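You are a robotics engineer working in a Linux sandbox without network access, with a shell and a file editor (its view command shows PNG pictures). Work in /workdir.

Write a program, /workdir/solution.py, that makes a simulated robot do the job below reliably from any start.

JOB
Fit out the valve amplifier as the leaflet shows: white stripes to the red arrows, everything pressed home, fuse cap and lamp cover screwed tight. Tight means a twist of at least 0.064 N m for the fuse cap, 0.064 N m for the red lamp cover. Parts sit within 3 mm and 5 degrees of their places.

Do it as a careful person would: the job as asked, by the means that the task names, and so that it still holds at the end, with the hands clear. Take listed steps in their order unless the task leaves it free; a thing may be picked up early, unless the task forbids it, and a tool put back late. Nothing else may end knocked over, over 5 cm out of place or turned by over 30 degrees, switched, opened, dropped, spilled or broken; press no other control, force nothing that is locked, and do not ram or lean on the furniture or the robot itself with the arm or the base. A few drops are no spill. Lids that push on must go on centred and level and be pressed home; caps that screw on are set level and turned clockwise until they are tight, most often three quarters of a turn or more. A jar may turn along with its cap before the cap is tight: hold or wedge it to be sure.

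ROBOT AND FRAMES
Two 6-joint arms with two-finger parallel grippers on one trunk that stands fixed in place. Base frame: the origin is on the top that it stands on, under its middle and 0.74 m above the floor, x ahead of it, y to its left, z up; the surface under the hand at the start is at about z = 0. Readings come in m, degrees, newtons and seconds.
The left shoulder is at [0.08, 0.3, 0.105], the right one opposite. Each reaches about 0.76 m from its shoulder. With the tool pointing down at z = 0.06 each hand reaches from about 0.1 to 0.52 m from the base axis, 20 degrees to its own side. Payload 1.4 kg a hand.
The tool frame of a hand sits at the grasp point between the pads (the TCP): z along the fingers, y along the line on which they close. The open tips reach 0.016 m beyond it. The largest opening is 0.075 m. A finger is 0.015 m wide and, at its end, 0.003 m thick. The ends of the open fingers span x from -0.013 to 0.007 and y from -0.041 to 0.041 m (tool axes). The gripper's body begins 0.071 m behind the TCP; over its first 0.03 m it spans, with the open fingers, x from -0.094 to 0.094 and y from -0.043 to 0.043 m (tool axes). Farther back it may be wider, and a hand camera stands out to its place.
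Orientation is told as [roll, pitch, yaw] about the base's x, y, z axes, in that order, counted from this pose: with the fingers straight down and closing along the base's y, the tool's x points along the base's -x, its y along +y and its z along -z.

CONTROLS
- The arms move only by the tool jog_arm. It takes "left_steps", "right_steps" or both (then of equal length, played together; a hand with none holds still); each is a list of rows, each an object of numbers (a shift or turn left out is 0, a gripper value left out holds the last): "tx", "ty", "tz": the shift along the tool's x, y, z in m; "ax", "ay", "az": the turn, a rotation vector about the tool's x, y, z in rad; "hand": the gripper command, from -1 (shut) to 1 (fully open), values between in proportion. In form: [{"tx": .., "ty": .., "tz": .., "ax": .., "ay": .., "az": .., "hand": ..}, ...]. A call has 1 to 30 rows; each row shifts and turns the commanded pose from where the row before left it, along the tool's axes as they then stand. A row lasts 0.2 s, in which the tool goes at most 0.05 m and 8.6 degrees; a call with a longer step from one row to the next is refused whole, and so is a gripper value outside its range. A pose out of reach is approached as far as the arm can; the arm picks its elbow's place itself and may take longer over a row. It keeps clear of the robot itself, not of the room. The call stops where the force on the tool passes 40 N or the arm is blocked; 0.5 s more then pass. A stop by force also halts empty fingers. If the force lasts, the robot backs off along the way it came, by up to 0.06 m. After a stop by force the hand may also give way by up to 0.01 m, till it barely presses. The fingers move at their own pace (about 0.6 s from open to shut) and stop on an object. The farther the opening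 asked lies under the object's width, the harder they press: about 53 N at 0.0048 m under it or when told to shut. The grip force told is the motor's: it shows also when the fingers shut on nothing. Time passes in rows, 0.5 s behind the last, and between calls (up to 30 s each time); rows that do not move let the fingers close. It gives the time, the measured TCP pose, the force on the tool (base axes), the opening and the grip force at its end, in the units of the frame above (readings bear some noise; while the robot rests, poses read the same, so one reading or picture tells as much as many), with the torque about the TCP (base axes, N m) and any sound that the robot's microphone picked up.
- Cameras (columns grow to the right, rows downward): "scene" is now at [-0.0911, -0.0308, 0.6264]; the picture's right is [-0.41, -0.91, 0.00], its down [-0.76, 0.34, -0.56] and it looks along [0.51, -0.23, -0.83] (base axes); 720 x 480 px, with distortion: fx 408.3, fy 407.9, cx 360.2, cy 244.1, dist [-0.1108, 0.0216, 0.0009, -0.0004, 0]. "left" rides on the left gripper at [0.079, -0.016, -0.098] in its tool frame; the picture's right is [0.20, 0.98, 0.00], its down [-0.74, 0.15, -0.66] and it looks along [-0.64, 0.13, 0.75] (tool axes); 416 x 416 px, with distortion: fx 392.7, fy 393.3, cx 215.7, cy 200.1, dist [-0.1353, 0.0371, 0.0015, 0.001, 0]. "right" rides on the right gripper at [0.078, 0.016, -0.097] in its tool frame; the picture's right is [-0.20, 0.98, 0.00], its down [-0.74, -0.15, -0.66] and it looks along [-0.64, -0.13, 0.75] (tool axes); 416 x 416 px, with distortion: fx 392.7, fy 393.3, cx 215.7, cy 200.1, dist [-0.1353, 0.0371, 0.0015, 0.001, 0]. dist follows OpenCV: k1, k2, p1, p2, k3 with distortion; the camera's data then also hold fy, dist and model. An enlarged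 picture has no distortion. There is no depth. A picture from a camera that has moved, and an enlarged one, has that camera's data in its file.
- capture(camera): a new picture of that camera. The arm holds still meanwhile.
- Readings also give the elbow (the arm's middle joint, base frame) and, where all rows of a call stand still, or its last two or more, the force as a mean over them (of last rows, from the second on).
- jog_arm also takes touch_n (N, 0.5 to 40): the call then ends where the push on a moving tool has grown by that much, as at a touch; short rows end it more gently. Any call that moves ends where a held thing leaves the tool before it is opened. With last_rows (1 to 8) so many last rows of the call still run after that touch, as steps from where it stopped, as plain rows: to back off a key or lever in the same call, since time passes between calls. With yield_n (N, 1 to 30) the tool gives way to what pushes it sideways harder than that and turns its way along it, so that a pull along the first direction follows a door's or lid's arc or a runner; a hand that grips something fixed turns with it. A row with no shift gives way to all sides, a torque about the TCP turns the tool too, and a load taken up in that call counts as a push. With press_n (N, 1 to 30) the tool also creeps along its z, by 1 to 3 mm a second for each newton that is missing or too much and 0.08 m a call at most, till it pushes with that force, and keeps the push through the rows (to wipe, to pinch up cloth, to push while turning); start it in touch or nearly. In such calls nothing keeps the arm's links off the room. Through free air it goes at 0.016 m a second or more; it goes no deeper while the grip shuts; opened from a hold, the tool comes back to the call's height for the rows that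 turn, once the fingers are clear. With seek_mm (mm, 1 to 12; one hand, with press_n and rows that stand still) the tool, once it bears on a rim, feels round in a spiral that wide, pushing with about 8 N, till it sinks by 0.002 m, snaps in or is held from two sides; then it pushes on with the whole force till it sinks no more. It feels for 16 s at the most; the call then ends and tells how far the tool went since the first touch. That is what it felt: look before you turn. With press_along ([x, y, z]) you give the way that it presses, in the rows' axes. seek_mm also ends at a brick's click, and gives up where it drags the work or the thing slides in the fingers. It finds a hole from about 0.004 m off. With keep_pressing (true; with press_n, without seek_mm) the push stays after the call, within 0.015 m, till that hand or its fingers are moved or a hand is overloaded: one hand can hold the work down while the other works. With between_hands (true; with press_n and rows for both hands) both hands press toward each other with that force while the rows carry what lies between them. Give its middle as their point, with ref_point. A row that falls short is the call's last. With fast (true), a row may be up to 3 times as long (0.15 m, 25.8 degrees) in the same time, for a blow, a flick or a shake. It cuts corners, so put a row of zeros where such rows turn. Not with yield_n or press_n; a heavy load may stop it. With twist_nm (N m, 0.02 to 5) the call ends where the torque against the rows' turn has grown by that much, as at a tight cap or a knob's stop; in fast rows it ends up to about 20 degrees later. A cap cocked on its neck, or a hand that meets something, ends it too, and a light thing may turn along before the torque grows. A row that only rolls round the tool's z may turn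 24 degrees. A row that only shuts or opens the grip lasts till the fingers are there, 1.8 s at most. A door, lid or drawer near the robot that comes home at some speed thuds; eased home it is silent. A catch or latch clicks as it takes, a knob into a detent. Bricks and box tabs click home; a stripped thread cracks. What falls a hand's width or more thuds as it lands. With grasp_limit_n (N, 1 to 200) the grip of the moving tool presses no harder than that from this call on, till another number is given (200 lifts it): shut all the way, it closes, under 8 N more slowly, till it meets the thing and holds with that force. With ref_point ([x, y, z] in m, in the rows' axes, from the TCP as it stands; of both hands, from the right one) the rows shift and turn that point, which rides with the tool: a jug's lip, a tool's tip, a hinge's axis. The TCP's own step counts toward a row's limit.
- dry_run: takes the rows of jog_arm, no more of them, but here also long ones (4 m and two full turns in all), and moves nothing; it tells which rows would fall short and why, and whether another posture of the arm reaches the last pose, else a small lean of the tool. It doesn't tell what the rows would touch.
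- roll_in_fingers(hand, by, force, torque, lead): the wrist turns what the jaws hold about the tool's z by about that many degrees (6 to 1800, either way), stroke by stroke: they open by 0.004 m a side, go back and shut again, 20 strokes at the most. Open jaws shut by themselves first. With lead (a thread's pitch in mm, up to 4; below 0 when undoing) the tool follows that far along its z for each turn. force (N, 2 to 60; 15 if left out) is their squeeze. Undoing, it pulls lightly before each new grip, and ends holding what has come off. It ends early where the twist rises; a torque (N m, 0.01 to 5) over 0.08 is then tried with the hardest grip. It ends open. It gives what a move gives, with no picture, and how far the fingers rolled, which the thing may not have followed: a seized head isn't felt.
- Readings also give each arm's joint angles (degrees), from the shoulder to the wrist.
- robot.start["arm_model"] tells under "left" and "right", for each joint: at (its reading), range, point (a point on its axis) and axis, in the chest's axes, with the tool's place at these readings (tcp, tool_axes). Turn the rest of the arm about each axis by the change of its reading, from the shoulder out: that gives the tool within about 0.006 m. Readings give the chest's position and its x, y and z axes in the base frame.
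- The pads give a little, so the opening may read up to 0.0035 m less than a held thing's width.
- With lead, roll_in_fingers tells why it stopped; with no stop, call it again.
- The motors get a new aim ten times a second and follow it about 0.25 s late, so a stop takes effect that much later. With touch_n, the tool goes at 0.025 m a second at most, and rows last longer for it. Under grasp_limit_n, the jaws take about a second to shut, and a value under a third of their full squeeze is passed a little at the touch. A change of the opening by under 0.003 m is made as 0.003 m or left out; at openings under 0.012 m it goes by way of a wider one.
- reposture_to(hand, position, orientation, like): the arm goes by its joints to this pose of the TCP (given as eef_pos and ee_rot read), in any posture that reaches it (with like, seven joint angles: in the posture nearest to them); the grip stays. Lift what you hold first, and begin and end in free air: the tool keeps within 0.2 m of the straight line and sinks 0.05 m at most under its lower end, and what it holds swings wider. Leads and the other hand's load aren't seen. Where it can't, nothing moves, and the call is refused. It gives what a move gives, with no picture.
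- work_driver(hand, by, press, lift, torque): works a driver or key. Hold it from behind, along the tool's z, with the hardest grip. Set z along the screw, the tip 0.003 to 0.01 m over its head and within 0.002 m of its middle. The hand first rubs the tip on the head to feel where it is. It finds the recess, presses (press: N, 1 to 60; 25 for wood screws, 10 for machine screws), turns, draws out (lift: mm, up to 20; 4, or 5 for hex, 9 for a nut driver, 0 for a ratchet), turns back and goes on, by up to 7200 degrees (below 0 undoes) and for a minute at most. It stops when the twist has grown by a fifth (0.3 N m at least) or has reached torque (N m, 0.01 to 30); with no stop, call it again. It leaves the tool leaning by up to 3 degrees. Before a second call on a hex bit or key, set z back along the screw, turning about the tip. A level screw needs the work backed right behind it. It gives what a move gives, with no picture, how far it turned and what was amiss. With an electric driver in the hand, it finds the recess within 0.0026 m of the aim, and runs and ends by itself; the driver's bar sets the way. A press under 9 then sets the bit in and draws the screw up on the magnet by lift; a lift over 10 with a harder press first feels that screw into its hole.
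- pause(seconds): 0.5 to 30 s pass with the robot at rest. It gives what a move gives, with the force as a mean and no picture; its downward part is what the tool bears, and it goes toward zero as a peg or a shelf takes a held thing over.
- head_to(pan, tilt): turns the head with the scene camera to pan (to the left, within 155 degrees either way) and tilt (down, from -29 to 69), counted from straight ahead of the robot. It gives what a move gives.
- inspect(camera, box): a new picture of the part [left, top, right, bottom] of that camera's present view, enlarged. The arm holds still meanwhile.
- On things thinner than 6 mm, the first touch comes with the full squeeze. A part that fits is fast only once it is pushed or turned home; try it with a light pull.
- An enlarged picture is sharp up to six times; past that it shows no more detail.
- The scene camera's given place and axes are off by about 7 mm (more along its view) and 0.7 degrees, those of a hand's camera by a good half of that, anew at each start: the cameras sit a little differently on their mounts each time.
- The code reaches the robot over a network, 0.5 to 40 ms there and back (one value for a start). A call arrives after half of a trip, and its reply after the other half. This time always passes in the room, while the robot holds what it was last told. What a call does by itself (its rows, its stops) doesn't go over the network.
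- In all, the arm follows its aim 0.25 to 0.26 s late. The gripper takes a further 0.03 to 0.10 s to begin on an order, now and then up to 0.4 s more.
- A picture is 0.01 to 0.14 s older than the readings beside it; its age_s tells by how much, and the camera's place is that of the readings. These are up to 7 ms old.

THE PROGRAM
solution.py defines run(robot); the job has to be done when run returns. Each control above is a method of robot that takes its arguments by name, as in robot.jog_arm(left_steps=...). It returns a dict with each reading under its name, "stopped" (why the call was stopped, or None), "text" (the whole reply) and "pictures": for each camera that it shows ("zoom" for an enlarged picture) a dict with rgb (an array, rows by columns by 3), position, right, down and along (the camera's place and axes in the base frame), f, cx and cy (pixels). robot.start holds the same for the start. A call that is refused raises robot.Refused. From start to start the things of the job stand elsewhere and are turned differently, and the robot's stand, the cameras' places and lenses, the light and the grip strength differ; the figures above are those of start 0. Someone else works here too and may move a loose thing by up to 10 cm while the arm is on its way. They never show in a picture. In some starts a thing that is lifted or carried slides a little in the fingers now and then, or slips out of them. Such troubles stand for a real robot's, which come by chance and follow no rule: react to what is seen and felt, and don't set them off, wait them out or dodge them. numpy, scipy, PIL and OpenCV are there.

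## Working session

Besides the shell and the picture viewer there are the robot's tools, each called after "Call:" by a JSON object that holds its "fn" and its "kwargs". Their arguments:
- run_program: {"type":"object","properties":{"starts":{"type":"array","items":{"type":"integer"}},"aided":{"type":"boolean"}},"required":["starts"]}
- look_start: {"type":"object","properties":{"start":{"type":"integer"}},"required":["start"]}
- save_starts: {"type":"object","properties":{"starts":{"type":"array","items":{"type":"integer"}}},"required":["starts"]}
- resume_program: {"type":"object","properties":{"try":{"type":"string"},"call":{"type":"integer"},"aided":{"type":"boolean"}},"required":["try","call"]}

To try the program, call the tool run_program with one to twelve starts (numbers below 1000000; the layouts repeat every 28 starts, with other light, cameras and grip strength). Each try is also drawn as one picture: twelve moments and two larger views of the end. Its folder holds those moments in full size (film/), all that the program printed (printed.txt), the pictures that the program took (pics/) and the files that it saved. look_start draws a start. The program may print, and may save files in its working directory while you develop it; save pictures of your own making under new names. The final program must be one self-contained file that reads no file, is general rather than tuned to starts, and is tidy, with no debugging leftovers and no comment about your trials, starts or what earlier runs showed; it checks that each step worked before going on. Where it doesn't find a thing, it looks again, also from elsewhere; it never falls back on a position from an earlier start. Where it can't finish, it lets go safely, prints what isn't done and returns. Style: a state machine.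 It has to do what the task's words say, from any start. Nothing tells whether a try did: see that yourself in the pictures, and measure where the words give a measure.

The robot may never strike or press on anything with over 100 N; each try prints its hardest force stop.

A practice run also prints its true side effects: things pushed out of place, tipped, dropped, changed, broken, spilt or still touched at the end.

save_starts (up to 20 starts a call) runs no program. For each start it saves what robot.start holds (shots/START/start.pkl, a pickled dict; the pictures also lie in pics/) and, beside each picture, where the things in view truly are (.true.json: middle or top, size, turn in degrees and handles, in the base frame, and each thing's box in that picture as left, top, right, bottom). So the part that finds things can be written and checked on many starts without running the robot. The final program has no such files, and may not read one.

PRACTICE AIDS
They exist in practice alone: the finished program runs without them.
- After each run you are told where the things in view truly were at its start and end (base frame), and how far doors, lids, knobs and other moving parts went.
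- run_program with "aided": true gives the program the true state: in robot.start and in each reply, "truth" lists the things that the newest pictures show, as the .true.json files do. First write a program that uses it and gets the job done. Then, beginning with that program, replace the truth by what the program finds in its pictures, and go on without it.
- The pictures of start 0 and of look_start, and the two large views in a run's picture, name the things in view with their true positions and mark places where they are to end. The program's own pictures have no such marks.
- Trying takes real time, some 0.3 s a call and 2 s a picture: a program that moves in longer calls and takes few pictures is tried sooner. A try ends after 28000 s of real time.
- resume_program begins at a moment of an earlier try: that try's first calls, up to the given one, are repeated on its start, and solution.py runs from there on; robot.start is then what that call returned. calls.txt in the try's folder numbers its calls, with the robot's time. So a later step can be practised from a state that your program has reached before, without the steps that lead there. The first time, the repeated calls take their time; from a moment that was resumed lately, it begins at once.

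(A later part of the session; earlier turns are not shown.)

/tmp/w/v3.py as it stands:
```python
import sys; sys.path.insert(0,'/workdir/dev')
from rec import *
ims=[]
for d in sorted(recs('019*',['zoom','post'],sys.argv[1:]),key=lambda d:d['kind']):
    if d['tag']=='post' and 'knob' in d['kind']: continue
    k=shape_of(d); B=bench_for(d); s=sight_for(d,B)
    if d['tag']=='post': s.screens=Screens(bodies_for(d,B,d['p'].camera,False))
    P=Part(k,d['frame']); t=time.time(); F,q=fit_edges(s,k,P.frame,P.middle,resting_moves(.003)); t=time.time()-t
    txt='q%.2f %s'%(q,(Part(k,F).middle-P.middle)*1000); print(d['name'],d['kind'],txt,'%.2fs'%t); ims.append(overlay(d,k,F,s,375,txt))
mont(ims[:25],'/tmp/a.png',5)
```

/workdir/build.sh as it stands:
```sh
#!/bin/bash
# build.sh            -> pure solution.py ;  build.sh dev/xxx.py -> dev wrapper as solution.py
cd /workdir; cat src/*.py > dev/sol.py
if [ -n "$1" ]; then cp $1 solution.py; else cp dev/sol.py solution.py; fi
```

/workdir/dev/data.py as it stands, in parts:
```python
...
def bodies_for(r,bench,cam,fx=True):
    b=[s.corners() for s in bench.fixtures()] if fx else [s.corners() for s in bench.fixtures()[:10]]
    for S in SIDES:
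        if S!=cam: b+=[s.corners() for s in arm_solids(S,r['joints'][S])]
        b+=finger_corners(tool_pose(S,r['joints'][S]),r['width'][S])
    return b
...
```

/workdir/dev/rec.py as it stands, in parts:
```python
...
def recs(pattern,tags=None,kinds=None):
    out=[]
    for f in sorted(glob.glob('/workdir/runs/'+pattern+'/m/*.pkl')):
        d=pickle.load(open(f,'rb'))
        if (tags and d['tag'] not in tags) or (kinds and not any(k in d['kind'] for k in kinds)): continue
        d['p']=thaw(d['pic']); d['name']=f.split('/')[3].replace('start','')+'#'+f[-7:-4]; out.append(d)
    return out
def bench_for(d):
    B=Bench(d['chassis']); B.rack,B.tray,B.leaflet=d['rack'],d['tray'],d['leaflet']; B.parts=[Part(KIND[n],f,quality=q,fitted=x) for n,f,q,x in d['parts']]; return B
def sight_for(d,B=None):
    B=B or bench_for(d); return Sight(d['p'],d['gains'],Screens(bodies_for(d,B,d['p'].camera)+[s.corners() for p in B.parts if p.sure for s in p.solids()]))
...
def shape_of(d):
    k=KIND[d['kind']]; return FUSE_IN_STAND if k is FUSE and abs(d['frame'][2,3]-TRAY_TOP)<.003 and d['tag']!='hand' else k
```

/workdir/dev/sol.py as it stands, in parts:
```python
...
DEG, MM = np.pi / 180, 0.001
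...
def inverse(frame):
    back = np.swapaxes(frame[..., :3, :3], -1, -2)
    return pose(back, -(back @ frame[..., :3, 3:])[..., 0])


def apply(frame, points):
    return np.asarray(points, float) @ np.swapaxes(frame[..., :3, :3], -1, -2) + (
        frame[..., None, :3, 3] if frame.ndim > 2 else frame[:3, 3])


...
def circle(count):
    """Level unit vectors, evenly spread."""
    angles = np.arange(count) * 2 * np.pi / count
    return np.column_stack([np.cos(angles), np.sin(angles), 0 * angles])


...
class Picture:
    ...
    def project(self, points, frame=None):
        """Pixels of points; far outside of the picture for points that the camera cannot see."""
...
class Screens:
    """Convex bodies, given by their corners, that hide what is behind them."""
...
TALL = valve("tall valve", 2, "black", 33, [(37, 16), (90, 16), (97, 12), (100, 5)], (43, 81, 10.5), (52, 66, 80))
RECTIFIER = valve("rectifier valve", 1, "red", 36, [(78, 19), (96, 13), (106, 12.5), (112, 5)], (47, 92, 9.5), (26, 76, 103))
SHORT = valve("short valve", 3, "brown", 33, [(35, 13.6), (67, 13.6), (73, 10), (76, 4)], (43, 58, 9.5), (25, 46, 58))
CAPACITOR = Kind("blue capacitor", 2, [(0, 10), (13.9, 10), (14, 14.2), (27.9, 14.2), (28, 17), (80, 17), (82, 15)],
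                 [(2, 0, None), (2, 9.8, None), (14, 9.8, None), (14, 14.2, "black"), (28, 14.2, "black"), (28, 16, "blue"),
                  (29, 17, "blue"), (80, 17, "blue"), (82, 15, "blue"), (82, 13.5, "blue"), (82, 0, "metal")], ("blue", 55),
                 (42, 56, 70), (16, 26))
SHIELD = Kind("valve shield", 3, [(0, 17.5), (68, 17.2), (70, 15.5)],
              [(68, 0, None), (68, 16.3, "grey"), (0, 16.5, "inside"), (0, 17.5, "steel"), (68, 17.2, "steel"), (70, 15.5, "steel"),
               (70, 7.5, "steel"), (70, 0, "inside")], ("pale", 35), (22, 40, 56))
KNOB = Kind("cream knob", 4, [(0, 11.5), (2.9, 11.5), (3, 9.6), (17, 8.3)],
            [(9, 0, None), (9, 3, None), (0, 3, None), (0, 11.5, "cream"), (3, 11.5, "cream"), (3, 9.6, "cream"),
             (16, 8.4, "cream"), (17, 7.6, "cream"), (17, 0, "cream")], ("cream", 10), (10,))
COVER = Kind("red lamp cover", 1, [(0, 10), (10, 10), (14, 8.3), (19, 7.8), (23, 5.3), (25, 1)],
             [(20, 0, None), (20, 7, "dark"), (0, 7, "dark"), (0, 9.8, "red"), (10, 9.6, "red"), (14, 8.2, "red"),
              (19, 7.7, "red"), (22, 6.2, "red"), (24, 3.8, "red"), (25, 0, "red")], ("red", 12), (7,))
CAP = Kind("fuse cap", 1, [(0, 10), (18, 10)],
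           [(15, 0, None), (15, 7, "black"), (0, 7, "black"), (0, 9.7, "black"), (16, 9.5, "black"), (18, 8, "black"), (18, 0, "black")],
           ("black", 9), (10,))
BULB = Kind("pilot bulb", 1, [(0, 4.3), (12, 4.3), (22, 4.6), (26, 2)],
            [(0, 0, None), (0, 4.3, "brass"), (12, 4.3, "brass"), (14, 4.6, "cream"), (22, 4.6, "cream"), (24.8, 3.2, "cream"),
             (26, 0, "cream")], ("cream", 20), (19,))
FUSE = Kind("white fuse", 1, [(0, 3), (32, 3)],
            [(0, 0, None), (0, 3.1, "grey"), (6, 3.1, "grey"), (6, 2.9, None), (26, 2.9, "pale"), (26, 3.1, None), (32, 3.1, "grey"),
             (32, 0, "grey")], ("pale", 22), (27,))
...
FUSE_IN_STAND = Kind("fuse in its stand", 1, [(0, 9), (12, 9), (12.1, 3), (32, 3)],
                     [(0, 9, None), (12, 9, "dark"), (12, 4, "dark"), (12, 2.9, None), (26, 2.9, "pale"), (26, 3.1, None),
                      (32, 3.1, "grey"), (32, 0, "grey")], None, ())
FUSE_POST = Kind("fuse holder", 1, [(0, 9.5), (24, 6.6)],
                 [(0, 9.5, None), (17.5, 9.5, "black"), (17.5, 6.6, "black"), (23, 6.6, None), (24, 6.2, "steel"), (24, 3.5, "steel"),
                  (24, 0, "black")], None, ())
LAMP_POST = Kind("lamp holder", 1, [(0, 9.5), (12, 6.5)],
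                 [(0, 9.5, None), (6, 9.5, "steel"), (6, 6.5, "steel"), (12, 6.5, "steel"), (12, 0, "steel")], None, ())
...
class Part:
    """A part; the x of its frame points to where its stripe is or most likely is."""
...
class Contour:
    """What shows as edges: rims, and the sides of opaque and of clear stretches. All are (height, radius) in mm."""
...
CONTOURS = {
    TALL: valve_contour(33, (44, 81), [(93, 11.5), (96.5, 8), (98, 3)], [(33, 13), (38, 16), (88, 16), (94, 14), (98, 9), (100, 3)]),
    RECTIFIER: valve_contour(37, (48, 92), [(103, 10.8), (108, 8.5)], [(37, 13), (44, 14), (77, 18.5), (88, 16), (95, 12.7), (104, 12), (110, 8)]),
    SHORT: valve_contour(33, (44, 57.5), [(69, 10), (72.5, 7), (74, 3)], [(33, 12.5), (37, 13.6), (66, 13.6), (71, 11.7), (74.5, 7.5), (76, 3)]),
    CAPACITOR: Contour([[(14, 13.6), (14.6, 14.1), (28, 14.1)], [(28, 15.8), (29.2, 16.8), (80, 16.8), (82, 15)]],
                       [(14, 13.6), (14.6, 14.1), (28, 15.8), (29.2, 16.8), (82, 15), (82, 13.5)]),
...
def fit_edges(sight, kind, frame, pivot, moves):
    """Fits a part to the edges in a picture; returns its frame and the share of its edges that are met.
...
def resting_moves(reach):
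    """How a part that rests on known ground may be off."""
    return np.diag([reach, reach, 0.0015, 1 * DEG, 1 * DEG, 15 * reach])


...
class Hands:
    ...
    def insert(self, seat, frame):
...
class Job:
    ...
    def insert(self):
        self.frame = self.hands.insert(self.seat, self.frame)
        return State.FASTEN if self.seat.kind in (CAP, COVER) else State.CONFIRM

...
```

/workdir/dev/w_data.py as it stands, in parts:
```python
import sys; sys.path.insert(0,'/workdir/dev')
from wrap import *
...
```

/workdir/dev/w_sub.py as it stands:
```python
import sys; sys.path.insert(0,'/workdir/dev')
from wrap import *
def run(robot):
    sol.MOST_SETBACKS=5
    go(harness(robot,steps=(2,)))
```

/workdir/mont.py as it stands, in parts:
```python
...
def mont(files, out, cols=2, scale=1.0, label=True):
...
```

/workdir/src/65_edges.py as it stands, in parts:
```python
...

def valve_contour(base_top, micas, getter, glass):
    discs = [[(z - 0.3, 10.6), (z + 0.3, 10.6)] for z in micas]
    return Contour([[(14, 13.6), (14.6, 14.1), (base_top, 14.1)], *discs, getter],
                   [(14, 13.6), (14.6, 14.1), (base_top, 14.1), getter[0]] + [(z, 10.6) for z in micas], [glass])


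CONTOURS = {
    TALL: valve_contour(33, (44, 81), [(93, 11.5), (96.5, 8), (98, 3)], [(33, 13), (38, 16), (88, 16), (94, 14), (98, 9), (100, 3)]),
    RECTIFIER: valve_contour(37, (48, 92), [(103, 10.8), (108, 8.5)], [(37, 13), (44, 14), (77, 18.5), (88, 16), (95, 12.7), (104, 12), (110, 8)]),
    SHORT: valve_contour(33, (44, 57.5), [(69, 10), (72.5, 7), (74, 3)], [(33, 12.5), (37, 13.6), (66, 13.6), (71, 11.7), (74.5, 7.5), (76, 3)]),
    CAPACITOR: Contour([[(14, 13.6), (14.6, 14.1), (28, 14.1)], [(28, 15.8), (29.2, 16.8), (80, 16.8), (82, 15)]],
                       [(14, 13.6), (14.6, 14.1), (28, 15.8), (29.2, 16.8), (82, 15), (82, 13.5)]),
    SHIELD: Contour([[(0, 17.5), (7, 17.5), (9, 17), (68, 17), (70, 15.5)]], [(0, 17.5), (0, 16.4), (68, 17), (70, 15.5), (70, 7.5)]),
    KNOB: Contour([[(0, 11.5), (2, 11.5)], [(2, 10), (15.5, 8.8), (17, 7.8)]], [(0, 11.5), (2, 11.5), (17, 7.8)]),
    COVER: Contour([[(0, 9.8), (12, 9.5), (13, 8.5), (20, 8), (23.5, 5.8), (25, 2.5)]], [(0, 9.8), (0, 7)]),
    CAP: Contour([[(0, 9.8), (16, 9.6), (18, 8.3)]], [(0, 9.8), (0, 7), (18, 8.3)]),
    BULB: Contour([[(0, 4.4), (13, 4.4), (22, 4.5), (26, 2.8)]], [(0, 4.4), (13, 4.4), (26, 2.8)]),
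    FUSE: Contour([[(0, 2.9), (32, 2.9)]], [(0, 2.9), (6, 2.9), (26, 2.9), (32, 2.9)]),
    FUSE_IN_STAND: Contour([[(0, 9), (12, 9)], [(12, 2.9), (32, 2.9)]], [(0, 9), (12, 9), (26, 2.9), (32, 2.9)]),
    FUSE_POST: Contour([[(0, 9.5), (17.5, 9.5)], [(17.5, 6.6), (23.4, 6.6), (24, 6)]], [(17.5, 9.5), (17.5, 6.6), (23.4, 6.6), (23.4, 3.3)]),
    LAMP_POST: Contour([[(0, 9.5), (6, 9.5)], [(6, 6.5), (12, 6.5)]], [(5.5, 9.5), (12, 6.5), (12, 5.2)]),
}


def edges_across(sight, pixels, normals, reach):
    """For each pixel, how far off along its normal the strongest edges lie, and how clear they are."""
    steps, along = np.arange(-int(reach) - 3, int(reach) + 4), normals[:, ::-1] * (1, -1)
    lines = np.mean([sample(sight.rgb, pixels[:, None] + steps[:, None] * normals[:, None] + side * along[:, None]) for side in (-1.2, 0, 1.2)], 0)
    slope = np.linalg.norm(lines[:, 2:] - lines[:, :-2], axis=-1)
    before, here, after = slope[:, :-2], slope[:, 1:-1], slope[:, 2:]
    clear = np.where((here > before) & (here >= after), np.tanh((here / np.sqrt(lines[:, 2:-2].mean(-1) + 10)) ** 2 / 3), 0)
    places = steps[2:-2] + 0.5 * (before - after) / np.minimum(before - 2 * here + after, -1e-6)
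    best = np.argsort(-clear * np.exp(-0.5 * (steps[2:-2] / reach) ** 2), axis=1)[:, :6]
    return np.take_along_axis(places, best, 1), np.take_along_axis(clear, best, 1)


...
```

View /workdir/start0/pics/000_scene.png

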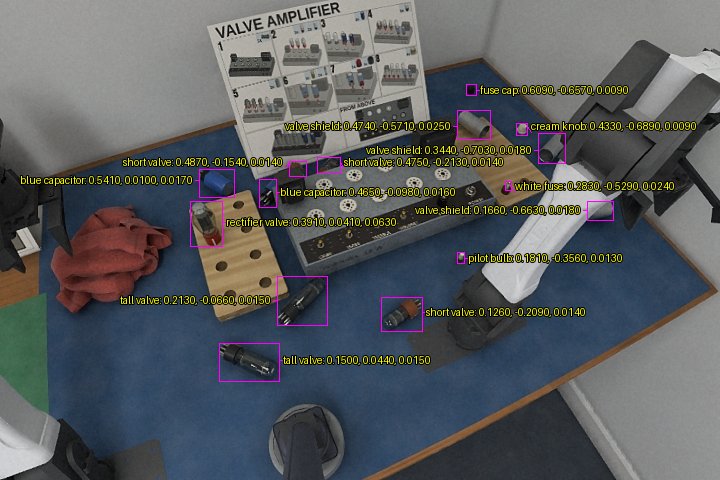

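View /tmp/a.png

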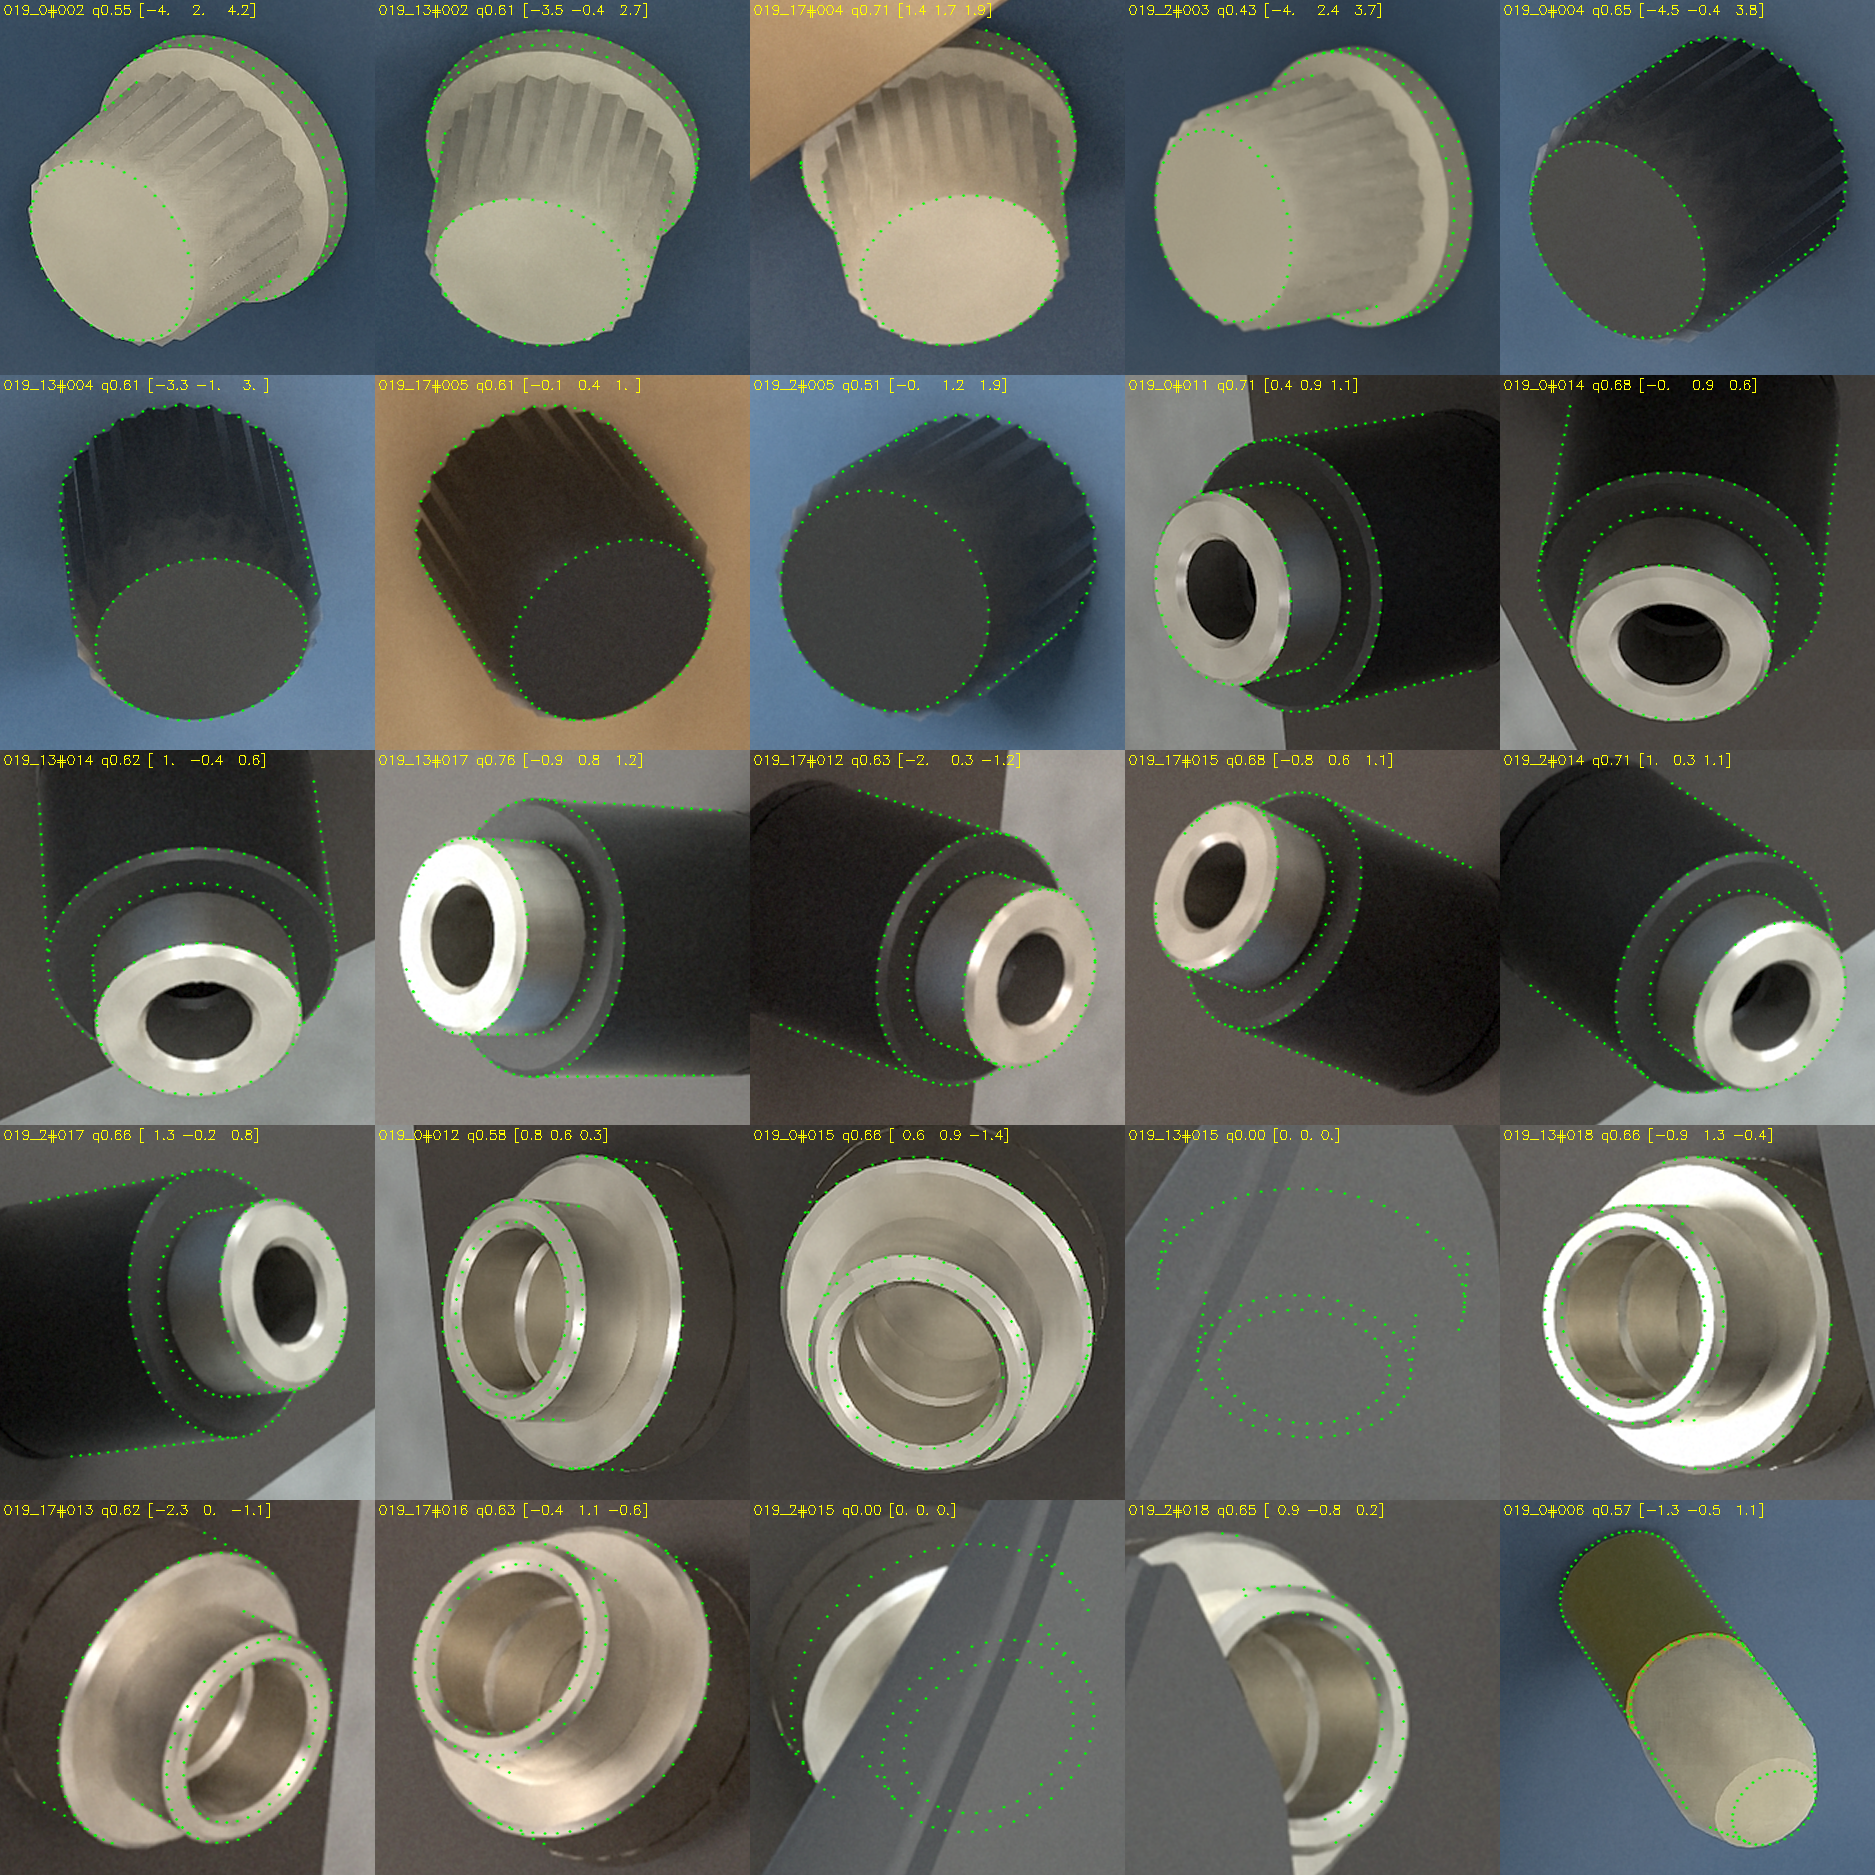

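```bash
mkdir -p /tmp/w; cat > /tmp/w/ba.py <<'EOF'
import sys; sys.path.insert(0,'/workdir/dev')
from rec import *
import sol
init={
 'cream knob':Contour([[(0,11.7),(3,11.7)],[(3,10),(16,9.1),(17,8)]],[(0,11.7),(3,11.7),(17,8)]),
 'fuse cap':Contour([[(0,10),(16.5,9.9),(18,8.6)]],[(0,10),(18,8.6)]),
 'pilot bulb':Contour([[(0,4.3),(13,4.3)],[(13,4.4),(23,4.5),(26,3.2)]],[(0,4.3),(13,4.4),(26,3.2)]),
 'fuse holder':Contour([[(0,9.5),(17.5,9.5)],[(18.5,6.5),(23.6,6.5),(24.2,6)]],[(17.5,9.5),(18.5,6.5),(23.6,6.5),(23.6,3.3)]),
}
def pts(c): 
    return sorted({tuple(p) for l in (*c.opaque,*c.clear) for p in l}|{tuple(p) for p in c.rims})
def sub(c,m): return Contour([[m[tuple(p)] for p in l] for l in c.opaque],[m[tuple(p)] for p in c.rims],[[m[tuple(p)] for p in l] for l in c.clear])
for name in sys.argv[1:]:
    R=[d for d in recs('019*',['zoom','post'],[name]) if not(d['tag']=='post' and 'knob' in d['kind'])]
    views=[]
    k=shape_of(R[0]); c0=init.get(k.name,CONTOURS[k]); CONTOURS[k]=c0
    for d in R:
        B=bench_for(d); s=sight_for(d,B)
        if d['tag']=='post': s.screens=Screens(bodies_for(d,B,d['p'].camera,False))
        P=Part(k,d['frame']); mv=resting_moves(.003); mv[2,2]=.0004
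        F,q=fit_edges(s,k,P.frame,P.middle,mv)
        if q>.3: views.append((s,F,d))
    mv=np.diag([.0005,.0005,.0002,.5*DEG,.5*DEG,.5*DEG])
    m={p:p for p in pts(c0)}
    def score(m):
        CONTOURS[k]=sub(c0,m)
        try: return np.mean([fit_edges(s,k,F,Part(k,F).middle,mv)[1] for s,F,d in views])-.002*sum((m[p][0]-p[0])**2+(m[p][1]-p[1])**2 for p in m)
        except Exception: return -1
    best=score(m); b0=best
    for step in (.6,.3,.15,.15):
        for p in m:
            for i in (1,0):
                if i==0 and p[0]==0: continue
                for sg in (1,-1):
                    ok=False
                    while True:
                        t=dict(m); v=list(m[p]); v[i]=round(v[i]+sg*step,2); t[p]=tuple(v); sc=score(t)
                        if sc>best+.0005: best,m,ok=sc,t,True
                        else: break
                    if ok: break
    print(k.name,len(views),'%.3f -> %.3f'%(b0,best),sub(c0,m),flush=True)
    pickle.dump(sub(c0,m).__dict__,open('/tmp/w/c_%s.pkl'%k.name.replace(' ','_'),'wb'))
EOF
cd /tmp/w; export OMP_NUM_THREADS=1 OPENBLAS_NUM_THREADS=1; (time python3 ba.py knob 'fuse cap' bulb 'fuse holder' 'lamp holder' cover 'white fuse' shield > o1 2>&1) & (python3 ba.py tall rect short capac > o2 2>&1); wait; cat o1 o2
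```

```text
cream knob 4 0.726 -> 0.806 Contour(opaque=[[(0, 11.7), (2.85, 11.7)], [(4.65, 10.15), (16.6, 9.1), (17.15, 8.15)]], rims=[(0, 11.7), (2.85, 11.7), (17.15, 8.15)], clear=[])
fuse cap 4 0.630 -> 0.666 Contour(opaque=[[(0, 10), (15.75, 10.2), (17.85, 8.6)]], rims=[(0, 10), (17.85, 8.6)], clear=[])
pilot bulb 4 0.549 -> 0.772 Contour(opaque=[[(0, 4.45), (13.15, 4.45)], [(14.05, 4.55), (22.55, 4.8), (25.85, 3.35)]], rims=[(0, 4.45), (14.05, 4.55), (25.85, 3.35)], clear=[])
fuse holder 8 0.718 -> 0.752 Contour(opaque=[[(0, 9.5), (17.65, 9.5)], [(18.5, 6.5), (23.6, 6.5), (24.35, 6.9)]], rims=[(17.65, 9.5), (18.5, 6.5), (23.6, 6.5), (23.6, 3.3)], clear=[])
lamp holder 6 0.627 -> 0.817 Contour(opaque=[[(0, 9.5), (6.3, 9.5)], [(5.85, 6.65), (12, 6.65)]], rims=[(5.8, 9.5), (12, 6.65), (12.6, 5.35)], clear=[])
red lamp cover 2 0.485 -> 0.587 Contour(opaque=[[(0, 9.8), (12, 9.8), (13, 8.65), (20.45, 8.3), (24.1, 5.8), (25.6, 2.8)]], rims=[(0, 9.8), (0, 7)], clear=[])
fuse in its stand 4 0.697 -> 0.824 Contour(opaque=[[(0, 9), (11.4, 9)], [(12, 2.9), (31.7, 3.2)]], rims=[(0, 9), (11.4, 9), (26, 2.9), (31.7, 3.2)], clear=[])
valve shield 7 0.625 -> 0.779 Contour(opaque=[[(0, 17.65), (7.3, 17.5), (9, 17.15), (67.85, 17.15), (70, 15.2)]], rims=[(0, 17.65), (0, 16.4), (67.85, 17.15), (70, 15.2), (70, 7.5)], clear=[])
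tall valve 4 0.402 -> 0.452 Contour(opaque=[[(14.15, 12.55), (14.45, 14.1), (33.75, 14.1)], [(43.7, 9.4), (44.3, 10.6)], [(80.7, 10.9), (81.45, 10.0)], [(93.3, 10.9), (96.5, 8), (97.7, 3)]], rims=[(14.15, 12.55), (14.45, 14.1), (33.75, 14.1), (93.3, 10.9), (44, 10.0), (81, 10.6)], clear=[[(33, 13), (38, 16), (88.3, 16), (94, 14.3), (98.3, 9), (99.85, 3)]])
rectifier valve 4 0.456 -> 0.578 Contour(opaque=[[(14.3, 12.85), (14.9, 14.1), (36.4, 14.1)], [(47.7, 10.9), (48.3, 10.75)], [(91.7, 10.9), (92.3, 10.3)], [(103.6, 10.8), (108, 9.1)]], rims=[(14.3, 12.85), (14.9, 14.1), (36.4, 14.1), (103.6, 10.8), (48, 10.6), (92.15, 10.6)], clear=[[(36.85, 12.7), (44, 14), (77, 19.1), (88, 16.3), (94.55, 13.3), (104, 12), (110, 7.7)]])
short valve 7 0.386 -> 0.530 Contour(opaque=[[(14, 12.7), (14.9, 14.4), (32.4, 14.4)], [(43.7, 11.2), (44.3, 10.75)], [(57.05, 10.9), (57.8, 10.45)], [(69.75, 9.1), (72.5, 7.6), (73.4, 2.7)]], rims=[(14, 12.7), (14.9, 14.4), (32.4, 14.4), (69.75, 9.1), (44, 10.9), (57.35, 9.85)], clear=[[(33.15, 12.8), (36.55, 13.75), (66.6, 13.9), (71.75, 11.85), (74.5, 7.5), (76, 3)]])
blue capacitor 3 0.581 -> 0.659 Contour(opaque=[[(14, 12.55), (15.05, 14.4), (28.0, 14.4)], [(28, 15.65), (29.05, 16.95), (80.3, 16.8), (82, 14.4)]], rims=[(14, 12.55), (15.05, 14.4), (28, 15.65), (29.05, 16.95), (82, 14.4), (82, 13.5)], clear=[])
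real	0m49.859s
user	0m49.464s
sys	0m0.091s
```

```bash
cd /workdir; python3 - <<'EOF'
import re
s=open('src/65_edges.py').read()
a=s.index('def valve_contour'); b=s.index('def edges_across')
s=s[:a]+'''def valve_contour(base_top, micas, getter, glass):
    base, discs = [(14, 12.7), (15, 14.3), (base_top, 14.3)], [[(z - 0.3, 10.7), (z + 0.3, 10.7)] for z in micas]
    return Contour([base, *discs, getter], base + [getter[0]] + [(z, 10.7) for z in micas], [[(base_top, 12.8)] + glass])


CONTOURS = {
    TALL: valve_contour(33.3, (44, 81), [(93.2, 11), (96.5, 8), (97.7, 3)], [(38, 16), (88.3, 16), (94, 14.3), (98.3, 9), (100, 3)]),
    RECTIFIER: valve_contour(36.5, (48, 92), [(103.5, 10.8), (108, 9)], [(44, 14), (77, 19.1), (88, 16.3), (94.6, 13.3), (104, 12), (110, 7.7)]),
    SHORT: valve_contour(32.7, (44, 57.4), [(69.7, 9.2), (72.5, 7.5), (73.5, 2.7)], [(36.6, 13.7), (66.6, 13.8), (71.7, 11.8), (74.5, 7.5), (76, 3)]),
    CAPACITOR: Contour([[(14, 12.7), (15, 14.3), (28, 14.3)], [(28, 15.7), (29, 16.9), (80.3, 16.9), (82, 14.6)]],
                       [(14, 12.7), (15, 14.3), (28, 15.7), (29, 16.9), (82, 14.6), (82, 13.5)]),
    SHIELD: Contour([[(0, 17.6), (7.3, 17.6), (9, 17.15), (67.9, 17.15), (70, 15.2)]],
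                    [(0, 17.6), (0, 16.4), (67.9, 17.15), (70, 15.2), (70, 7.5)]),
    KNOB: Contour([[(0, 11.65), (3, 11.65)], [(3, 10.2), (16.2, 9.1), (17, 8.15)]], [(0, 11.65), (3, 11.65), (17, 8.15)]),
    COVER: Contour([[(0, 9.9), (12, 9.8), (13, 8.6), (20.3, 8.3), (24, 5.8), (25.3, 2.8)]], [(0, 9.9), (0, 7)]),
    CAP: Contour([[(0, 10.05), (16, 10.05), (18, 8.6)]], [(0, 10.05), (18, 8.6)]),
    BULB: Contour([[(0, 4.45), (14, 4.45)], [(14, 4.55), (22.5, 4.75), (26, 3.3)]], [(0, 4.45), (14, 4.55), (26, 3.3)]),
    FUSE: Contour([[(0, 3.15), (6, 3.15)], [(6, 2.95), (26, 2.95)], [(26, 3.15), (32, 3.15)]], [(0, 3.15), (6, 3.15), (26, 3.15), (32, 3.15)]),
    FUSE_IN_STAND: Contour([[(0, 9), (11.7, 9)], [(12, 2.95), (26, 2.95)], [(26, 3.15), (32, 3.15)]], [(0, 9), (11.7, 9), (26, 3.15), (32, 3.15)]),
    FUSE_POST: Contour([[(0, 9.5), (17.6, 9.5)], [(18.5, 6.55), (23.7, 6.55)]], [(17.6, 9.5), (18.5, 6.55), (23.7, 6.55), (23.7, 3.3)]),
    LAMP_POST: Contour([[(0, 9.5), (6, 9.5)], [(6, 6.6), (12, 6.6)]], [(5.8, 9.5), (12, 6.6), (12.5, 5.3)]),
}


'''+s[b:]
open('src/65_edges.py','w').write(s)
EOF
./build.sh dev/w_sub.py; cat > /tmp/w/v4.py <<'EOF'
import sys; sys.path.insert(0,'/workdir/dev')
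from rec import *
for d in recs('019*',['post'],['holder']):
    k=shape_of(d); B=bench_for(d); s=sight_for(d,B); s.screens=Screens(bodies_for(d,B,d['p'].camera,False))
    P=Part(k,d['frame']); mv=np.diag([.002,.002,.0002,.2*DEG,.2*DEG,0]); F,q=fit_edges(s,k,P.frame,P.middle,mv)
    print(d['name'],k.name,'%.2f'%q,np.round(apply(inverse(B.chassis),F[:3,3])*1000,1),np.round((inverse(B.chassis)@d['p'].frame)[:3,2],2))
EOF
python3 /tmp/w/v4.py; rm /tmp/a.png; python3 /tmp/w/v3.py knob cover 'white fuse' 'fuse cap' bulb shield
```

```text
019_0#011 fuse holder 0.74 [-62.2 -85.   55.6] [ 0.7  0.3 -0.7]
019_0#012 lamp holder 0.80 [ -62.6 -147.4   55.5] [ 0.7  0.3 -0.7]
019_0#014 fuse holder 0.70 [-63.4 -84.9  55.5] [ 0.4  0.7 -0.7]
019_0#015 lamp holder 0.78 [ -63.5 -147.6   55.5] [ 0.4  0.7 -0.7]
019_13#014 fuse holder 0.67 [-62.2 -86.5  55.5] [ 0.7 -0.2 -0.7]
019_13#015 lamp holder 0.00 [ -63.5 -148.    55.5] [ 0.7 -0.2 -0.7]
019_13#017 fuse holder 0.75 [-64.5 -84.2  55.6] [-0.1  0.7 -0.7]
019_13#018 lamp holder 0.81 [ -64.4 -147.1   55.6] [-0.1  0.7 -0.7]
019_17#012 fuse holder 0.69 [-66.6 -85.3  55.4] [ 0.7 -0.3 -0.7]
019_17#013 lamp holder 0.76 [ -66.8 -147.2   55.4] [ 0.7 -0.3 -0.7]
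019_17#015 fuse holder 0.71 [-64.1 -84.5  55.6] [ 0.1  0.7 -0.7]
019_17#016 lamp holder 0.78 [ -64.2 -147.4   55.6] [ 0.1  0.7 -0.7]
019_2#014 fuse holder 0.73 [-61.9 -85.4  55.6] [ 0.7  0.2 -0.7]
019_2#015 lamp holder 0.00 [ -63.5 -148.    55.5] [ 0.7  0.2 -0.7]
019_2#017 fuse holder 0.71 [-62.1 -85.7  55.6] [ 0.4  0.6 -0.7]
019_2#018 lamp holder 0.77 [ -62.4 -148.6   55.5] [ 0.4  0.6 -0.7]
019_0#002 cream knob q0.87 [-2.1  1.2  1.9] 0.02s
019_13#002 cream knob q0.85 [-1.9  0.   0.6] 0.02s
019_17#004 cream knob q0.86 [ 0.2 -0.3 -0.8] 0.01s
019_2#003 cream knob q0.81 [-3.   1.7  2.3] 0.02s
019_0#004 fuse cap q0.82 [-1.9  0.2  1.2] 0.01s
019_13#004 fuse cap q0.74 [-1.7  0.3  0.5] 0.02s
019_17#005 fuse cap q0.74 [ 0.4 -1.6 -1.4] 0.01s
019_2#005 fuse cap q0.59 [-1.2 -0.3 -1.4] 0.01s
019_0#006 pilot bulb q0.80 [-1.1 -0.4  0.3] 0.02s
019_13#005 pilot bulb q0.80 [-0.2  0.5 -1.1] 0.02s
019_17#001 pilot bulb q0.69 [-0.1  1.2  0.3] 0.02s
019_2#006 pilot bulb q0.74 [ 0.1  0.1 -0.9] 0.02s
019_13#001 red lamp cover q0.52 [ 0.6 -0.2 -0.1] 0.01s
019_2#007 red lamp cover q0.62 [ 0.1 -0.5  0.9] 0.01s
019_0#001 valve shield q0.91 [ 0.9 -0.5  5.2] 0.02s
019_0#003 valve shield q0.88 [ 0.7 -1.3  5.7] 0.02s
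019_13#003 valve shield q0.83 [-0.3  1.   0.6] 0.02s
019_13#007 valve shield q0.96 [-0.4 -0.5 -0.2] 0.02s
019_17#002 valve shield q0.82 [0.1 0.5 0.5] 0.02s
019_17#003 valve shield q0.91 [-0.1  0.3 -0. ] 0.02s
019_2#004 valve shield q0.94 [ 0.3  0.1 -0.4] 0.02s
019_0#005 white fuse q0.84 [-0.7  0.6  0.3] 0.02s
019_13#006 white fuse q0.78 [-1.7  0.7  0.9] 0.02s
019_17#006 white fuse q0.78 [-0.1  0.3 -0.8] 0.02s
019_2#008 white fuse q0.84 [ 1.3  1.1 -0.8] 0.02s
```

View /tmp/a.png

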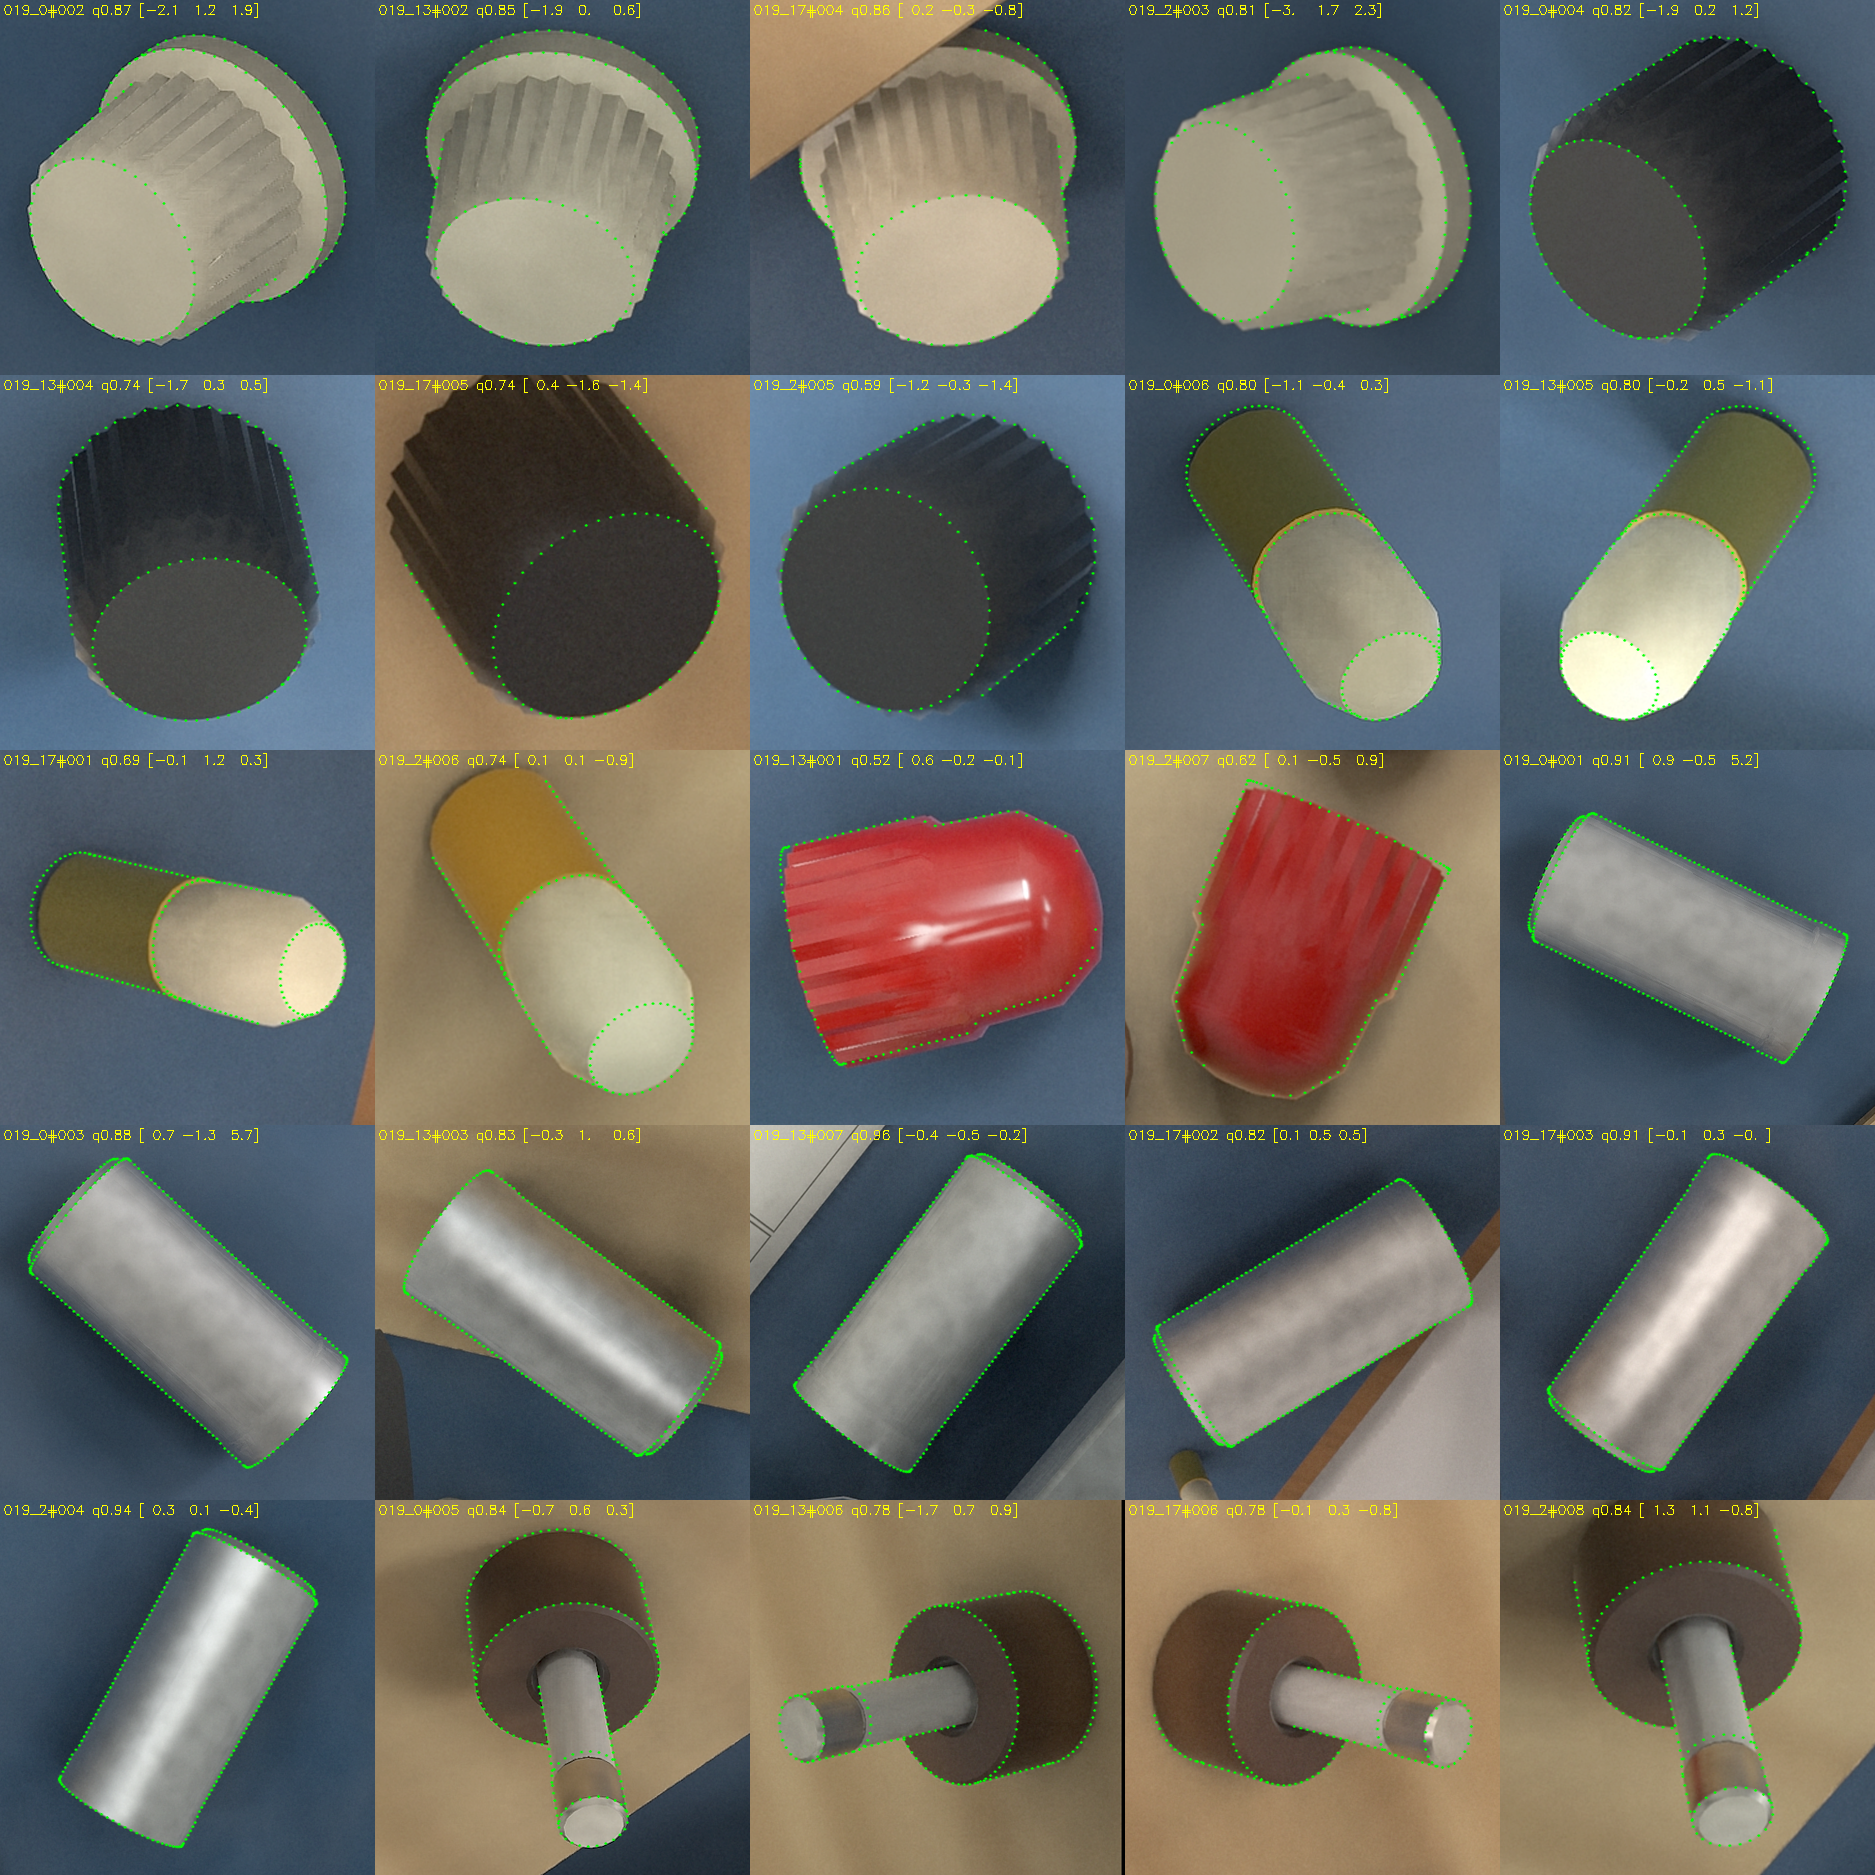

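```bash
cd /workdir; grep -h "reg" runs/019*/log.txt; cat > /tmp/w/v5.py <<'EOF'
import sys; sys.path.insert(0,'/workdir/dev')
from rec import *
ims=[]
for d in recs('019*',['post'],['fuse holder']):
    p=d['p']; B=bench_for(d); im=cv2.resize(p.rgb[...,::-1].copy(),(450,450)); k=450/p.size[0]
    for x,y in FRONT_SOCKETS+BACK_SOCKETS:
        for u,v in PIN_HOLES:
            px=p.project(apply(B.chassis,(x+u,y+v,SOCKET_Z))); cv2.circle(im,tuple(int(a) for a in (px+.5)*k),2,(0,255,0),-1)
    px=p.project(apply(B.chassis,np.array([*FUSE_HOLDER,DECK_Z])+.0095*circle(30)))
    for q in px: cv2.circle(im,tuple(int(a) for a in (q+.5)*k),1,(0,255,0),-1)
    cv2.putText(im,d['name'],(3,14),0,.45,(0,255,255)); ims.append(im)
mont(ims,'/tmp/a.png',4)
EOF
rm /tmp/a.png; python3 /tmp/w/v5.py
```

```text
 178 reg 86
 180 reg 83
 119 reg 45
 122 reg 65
 120 reg 0
 124 reg 52
 136 reg 77
 138 reg 59
```

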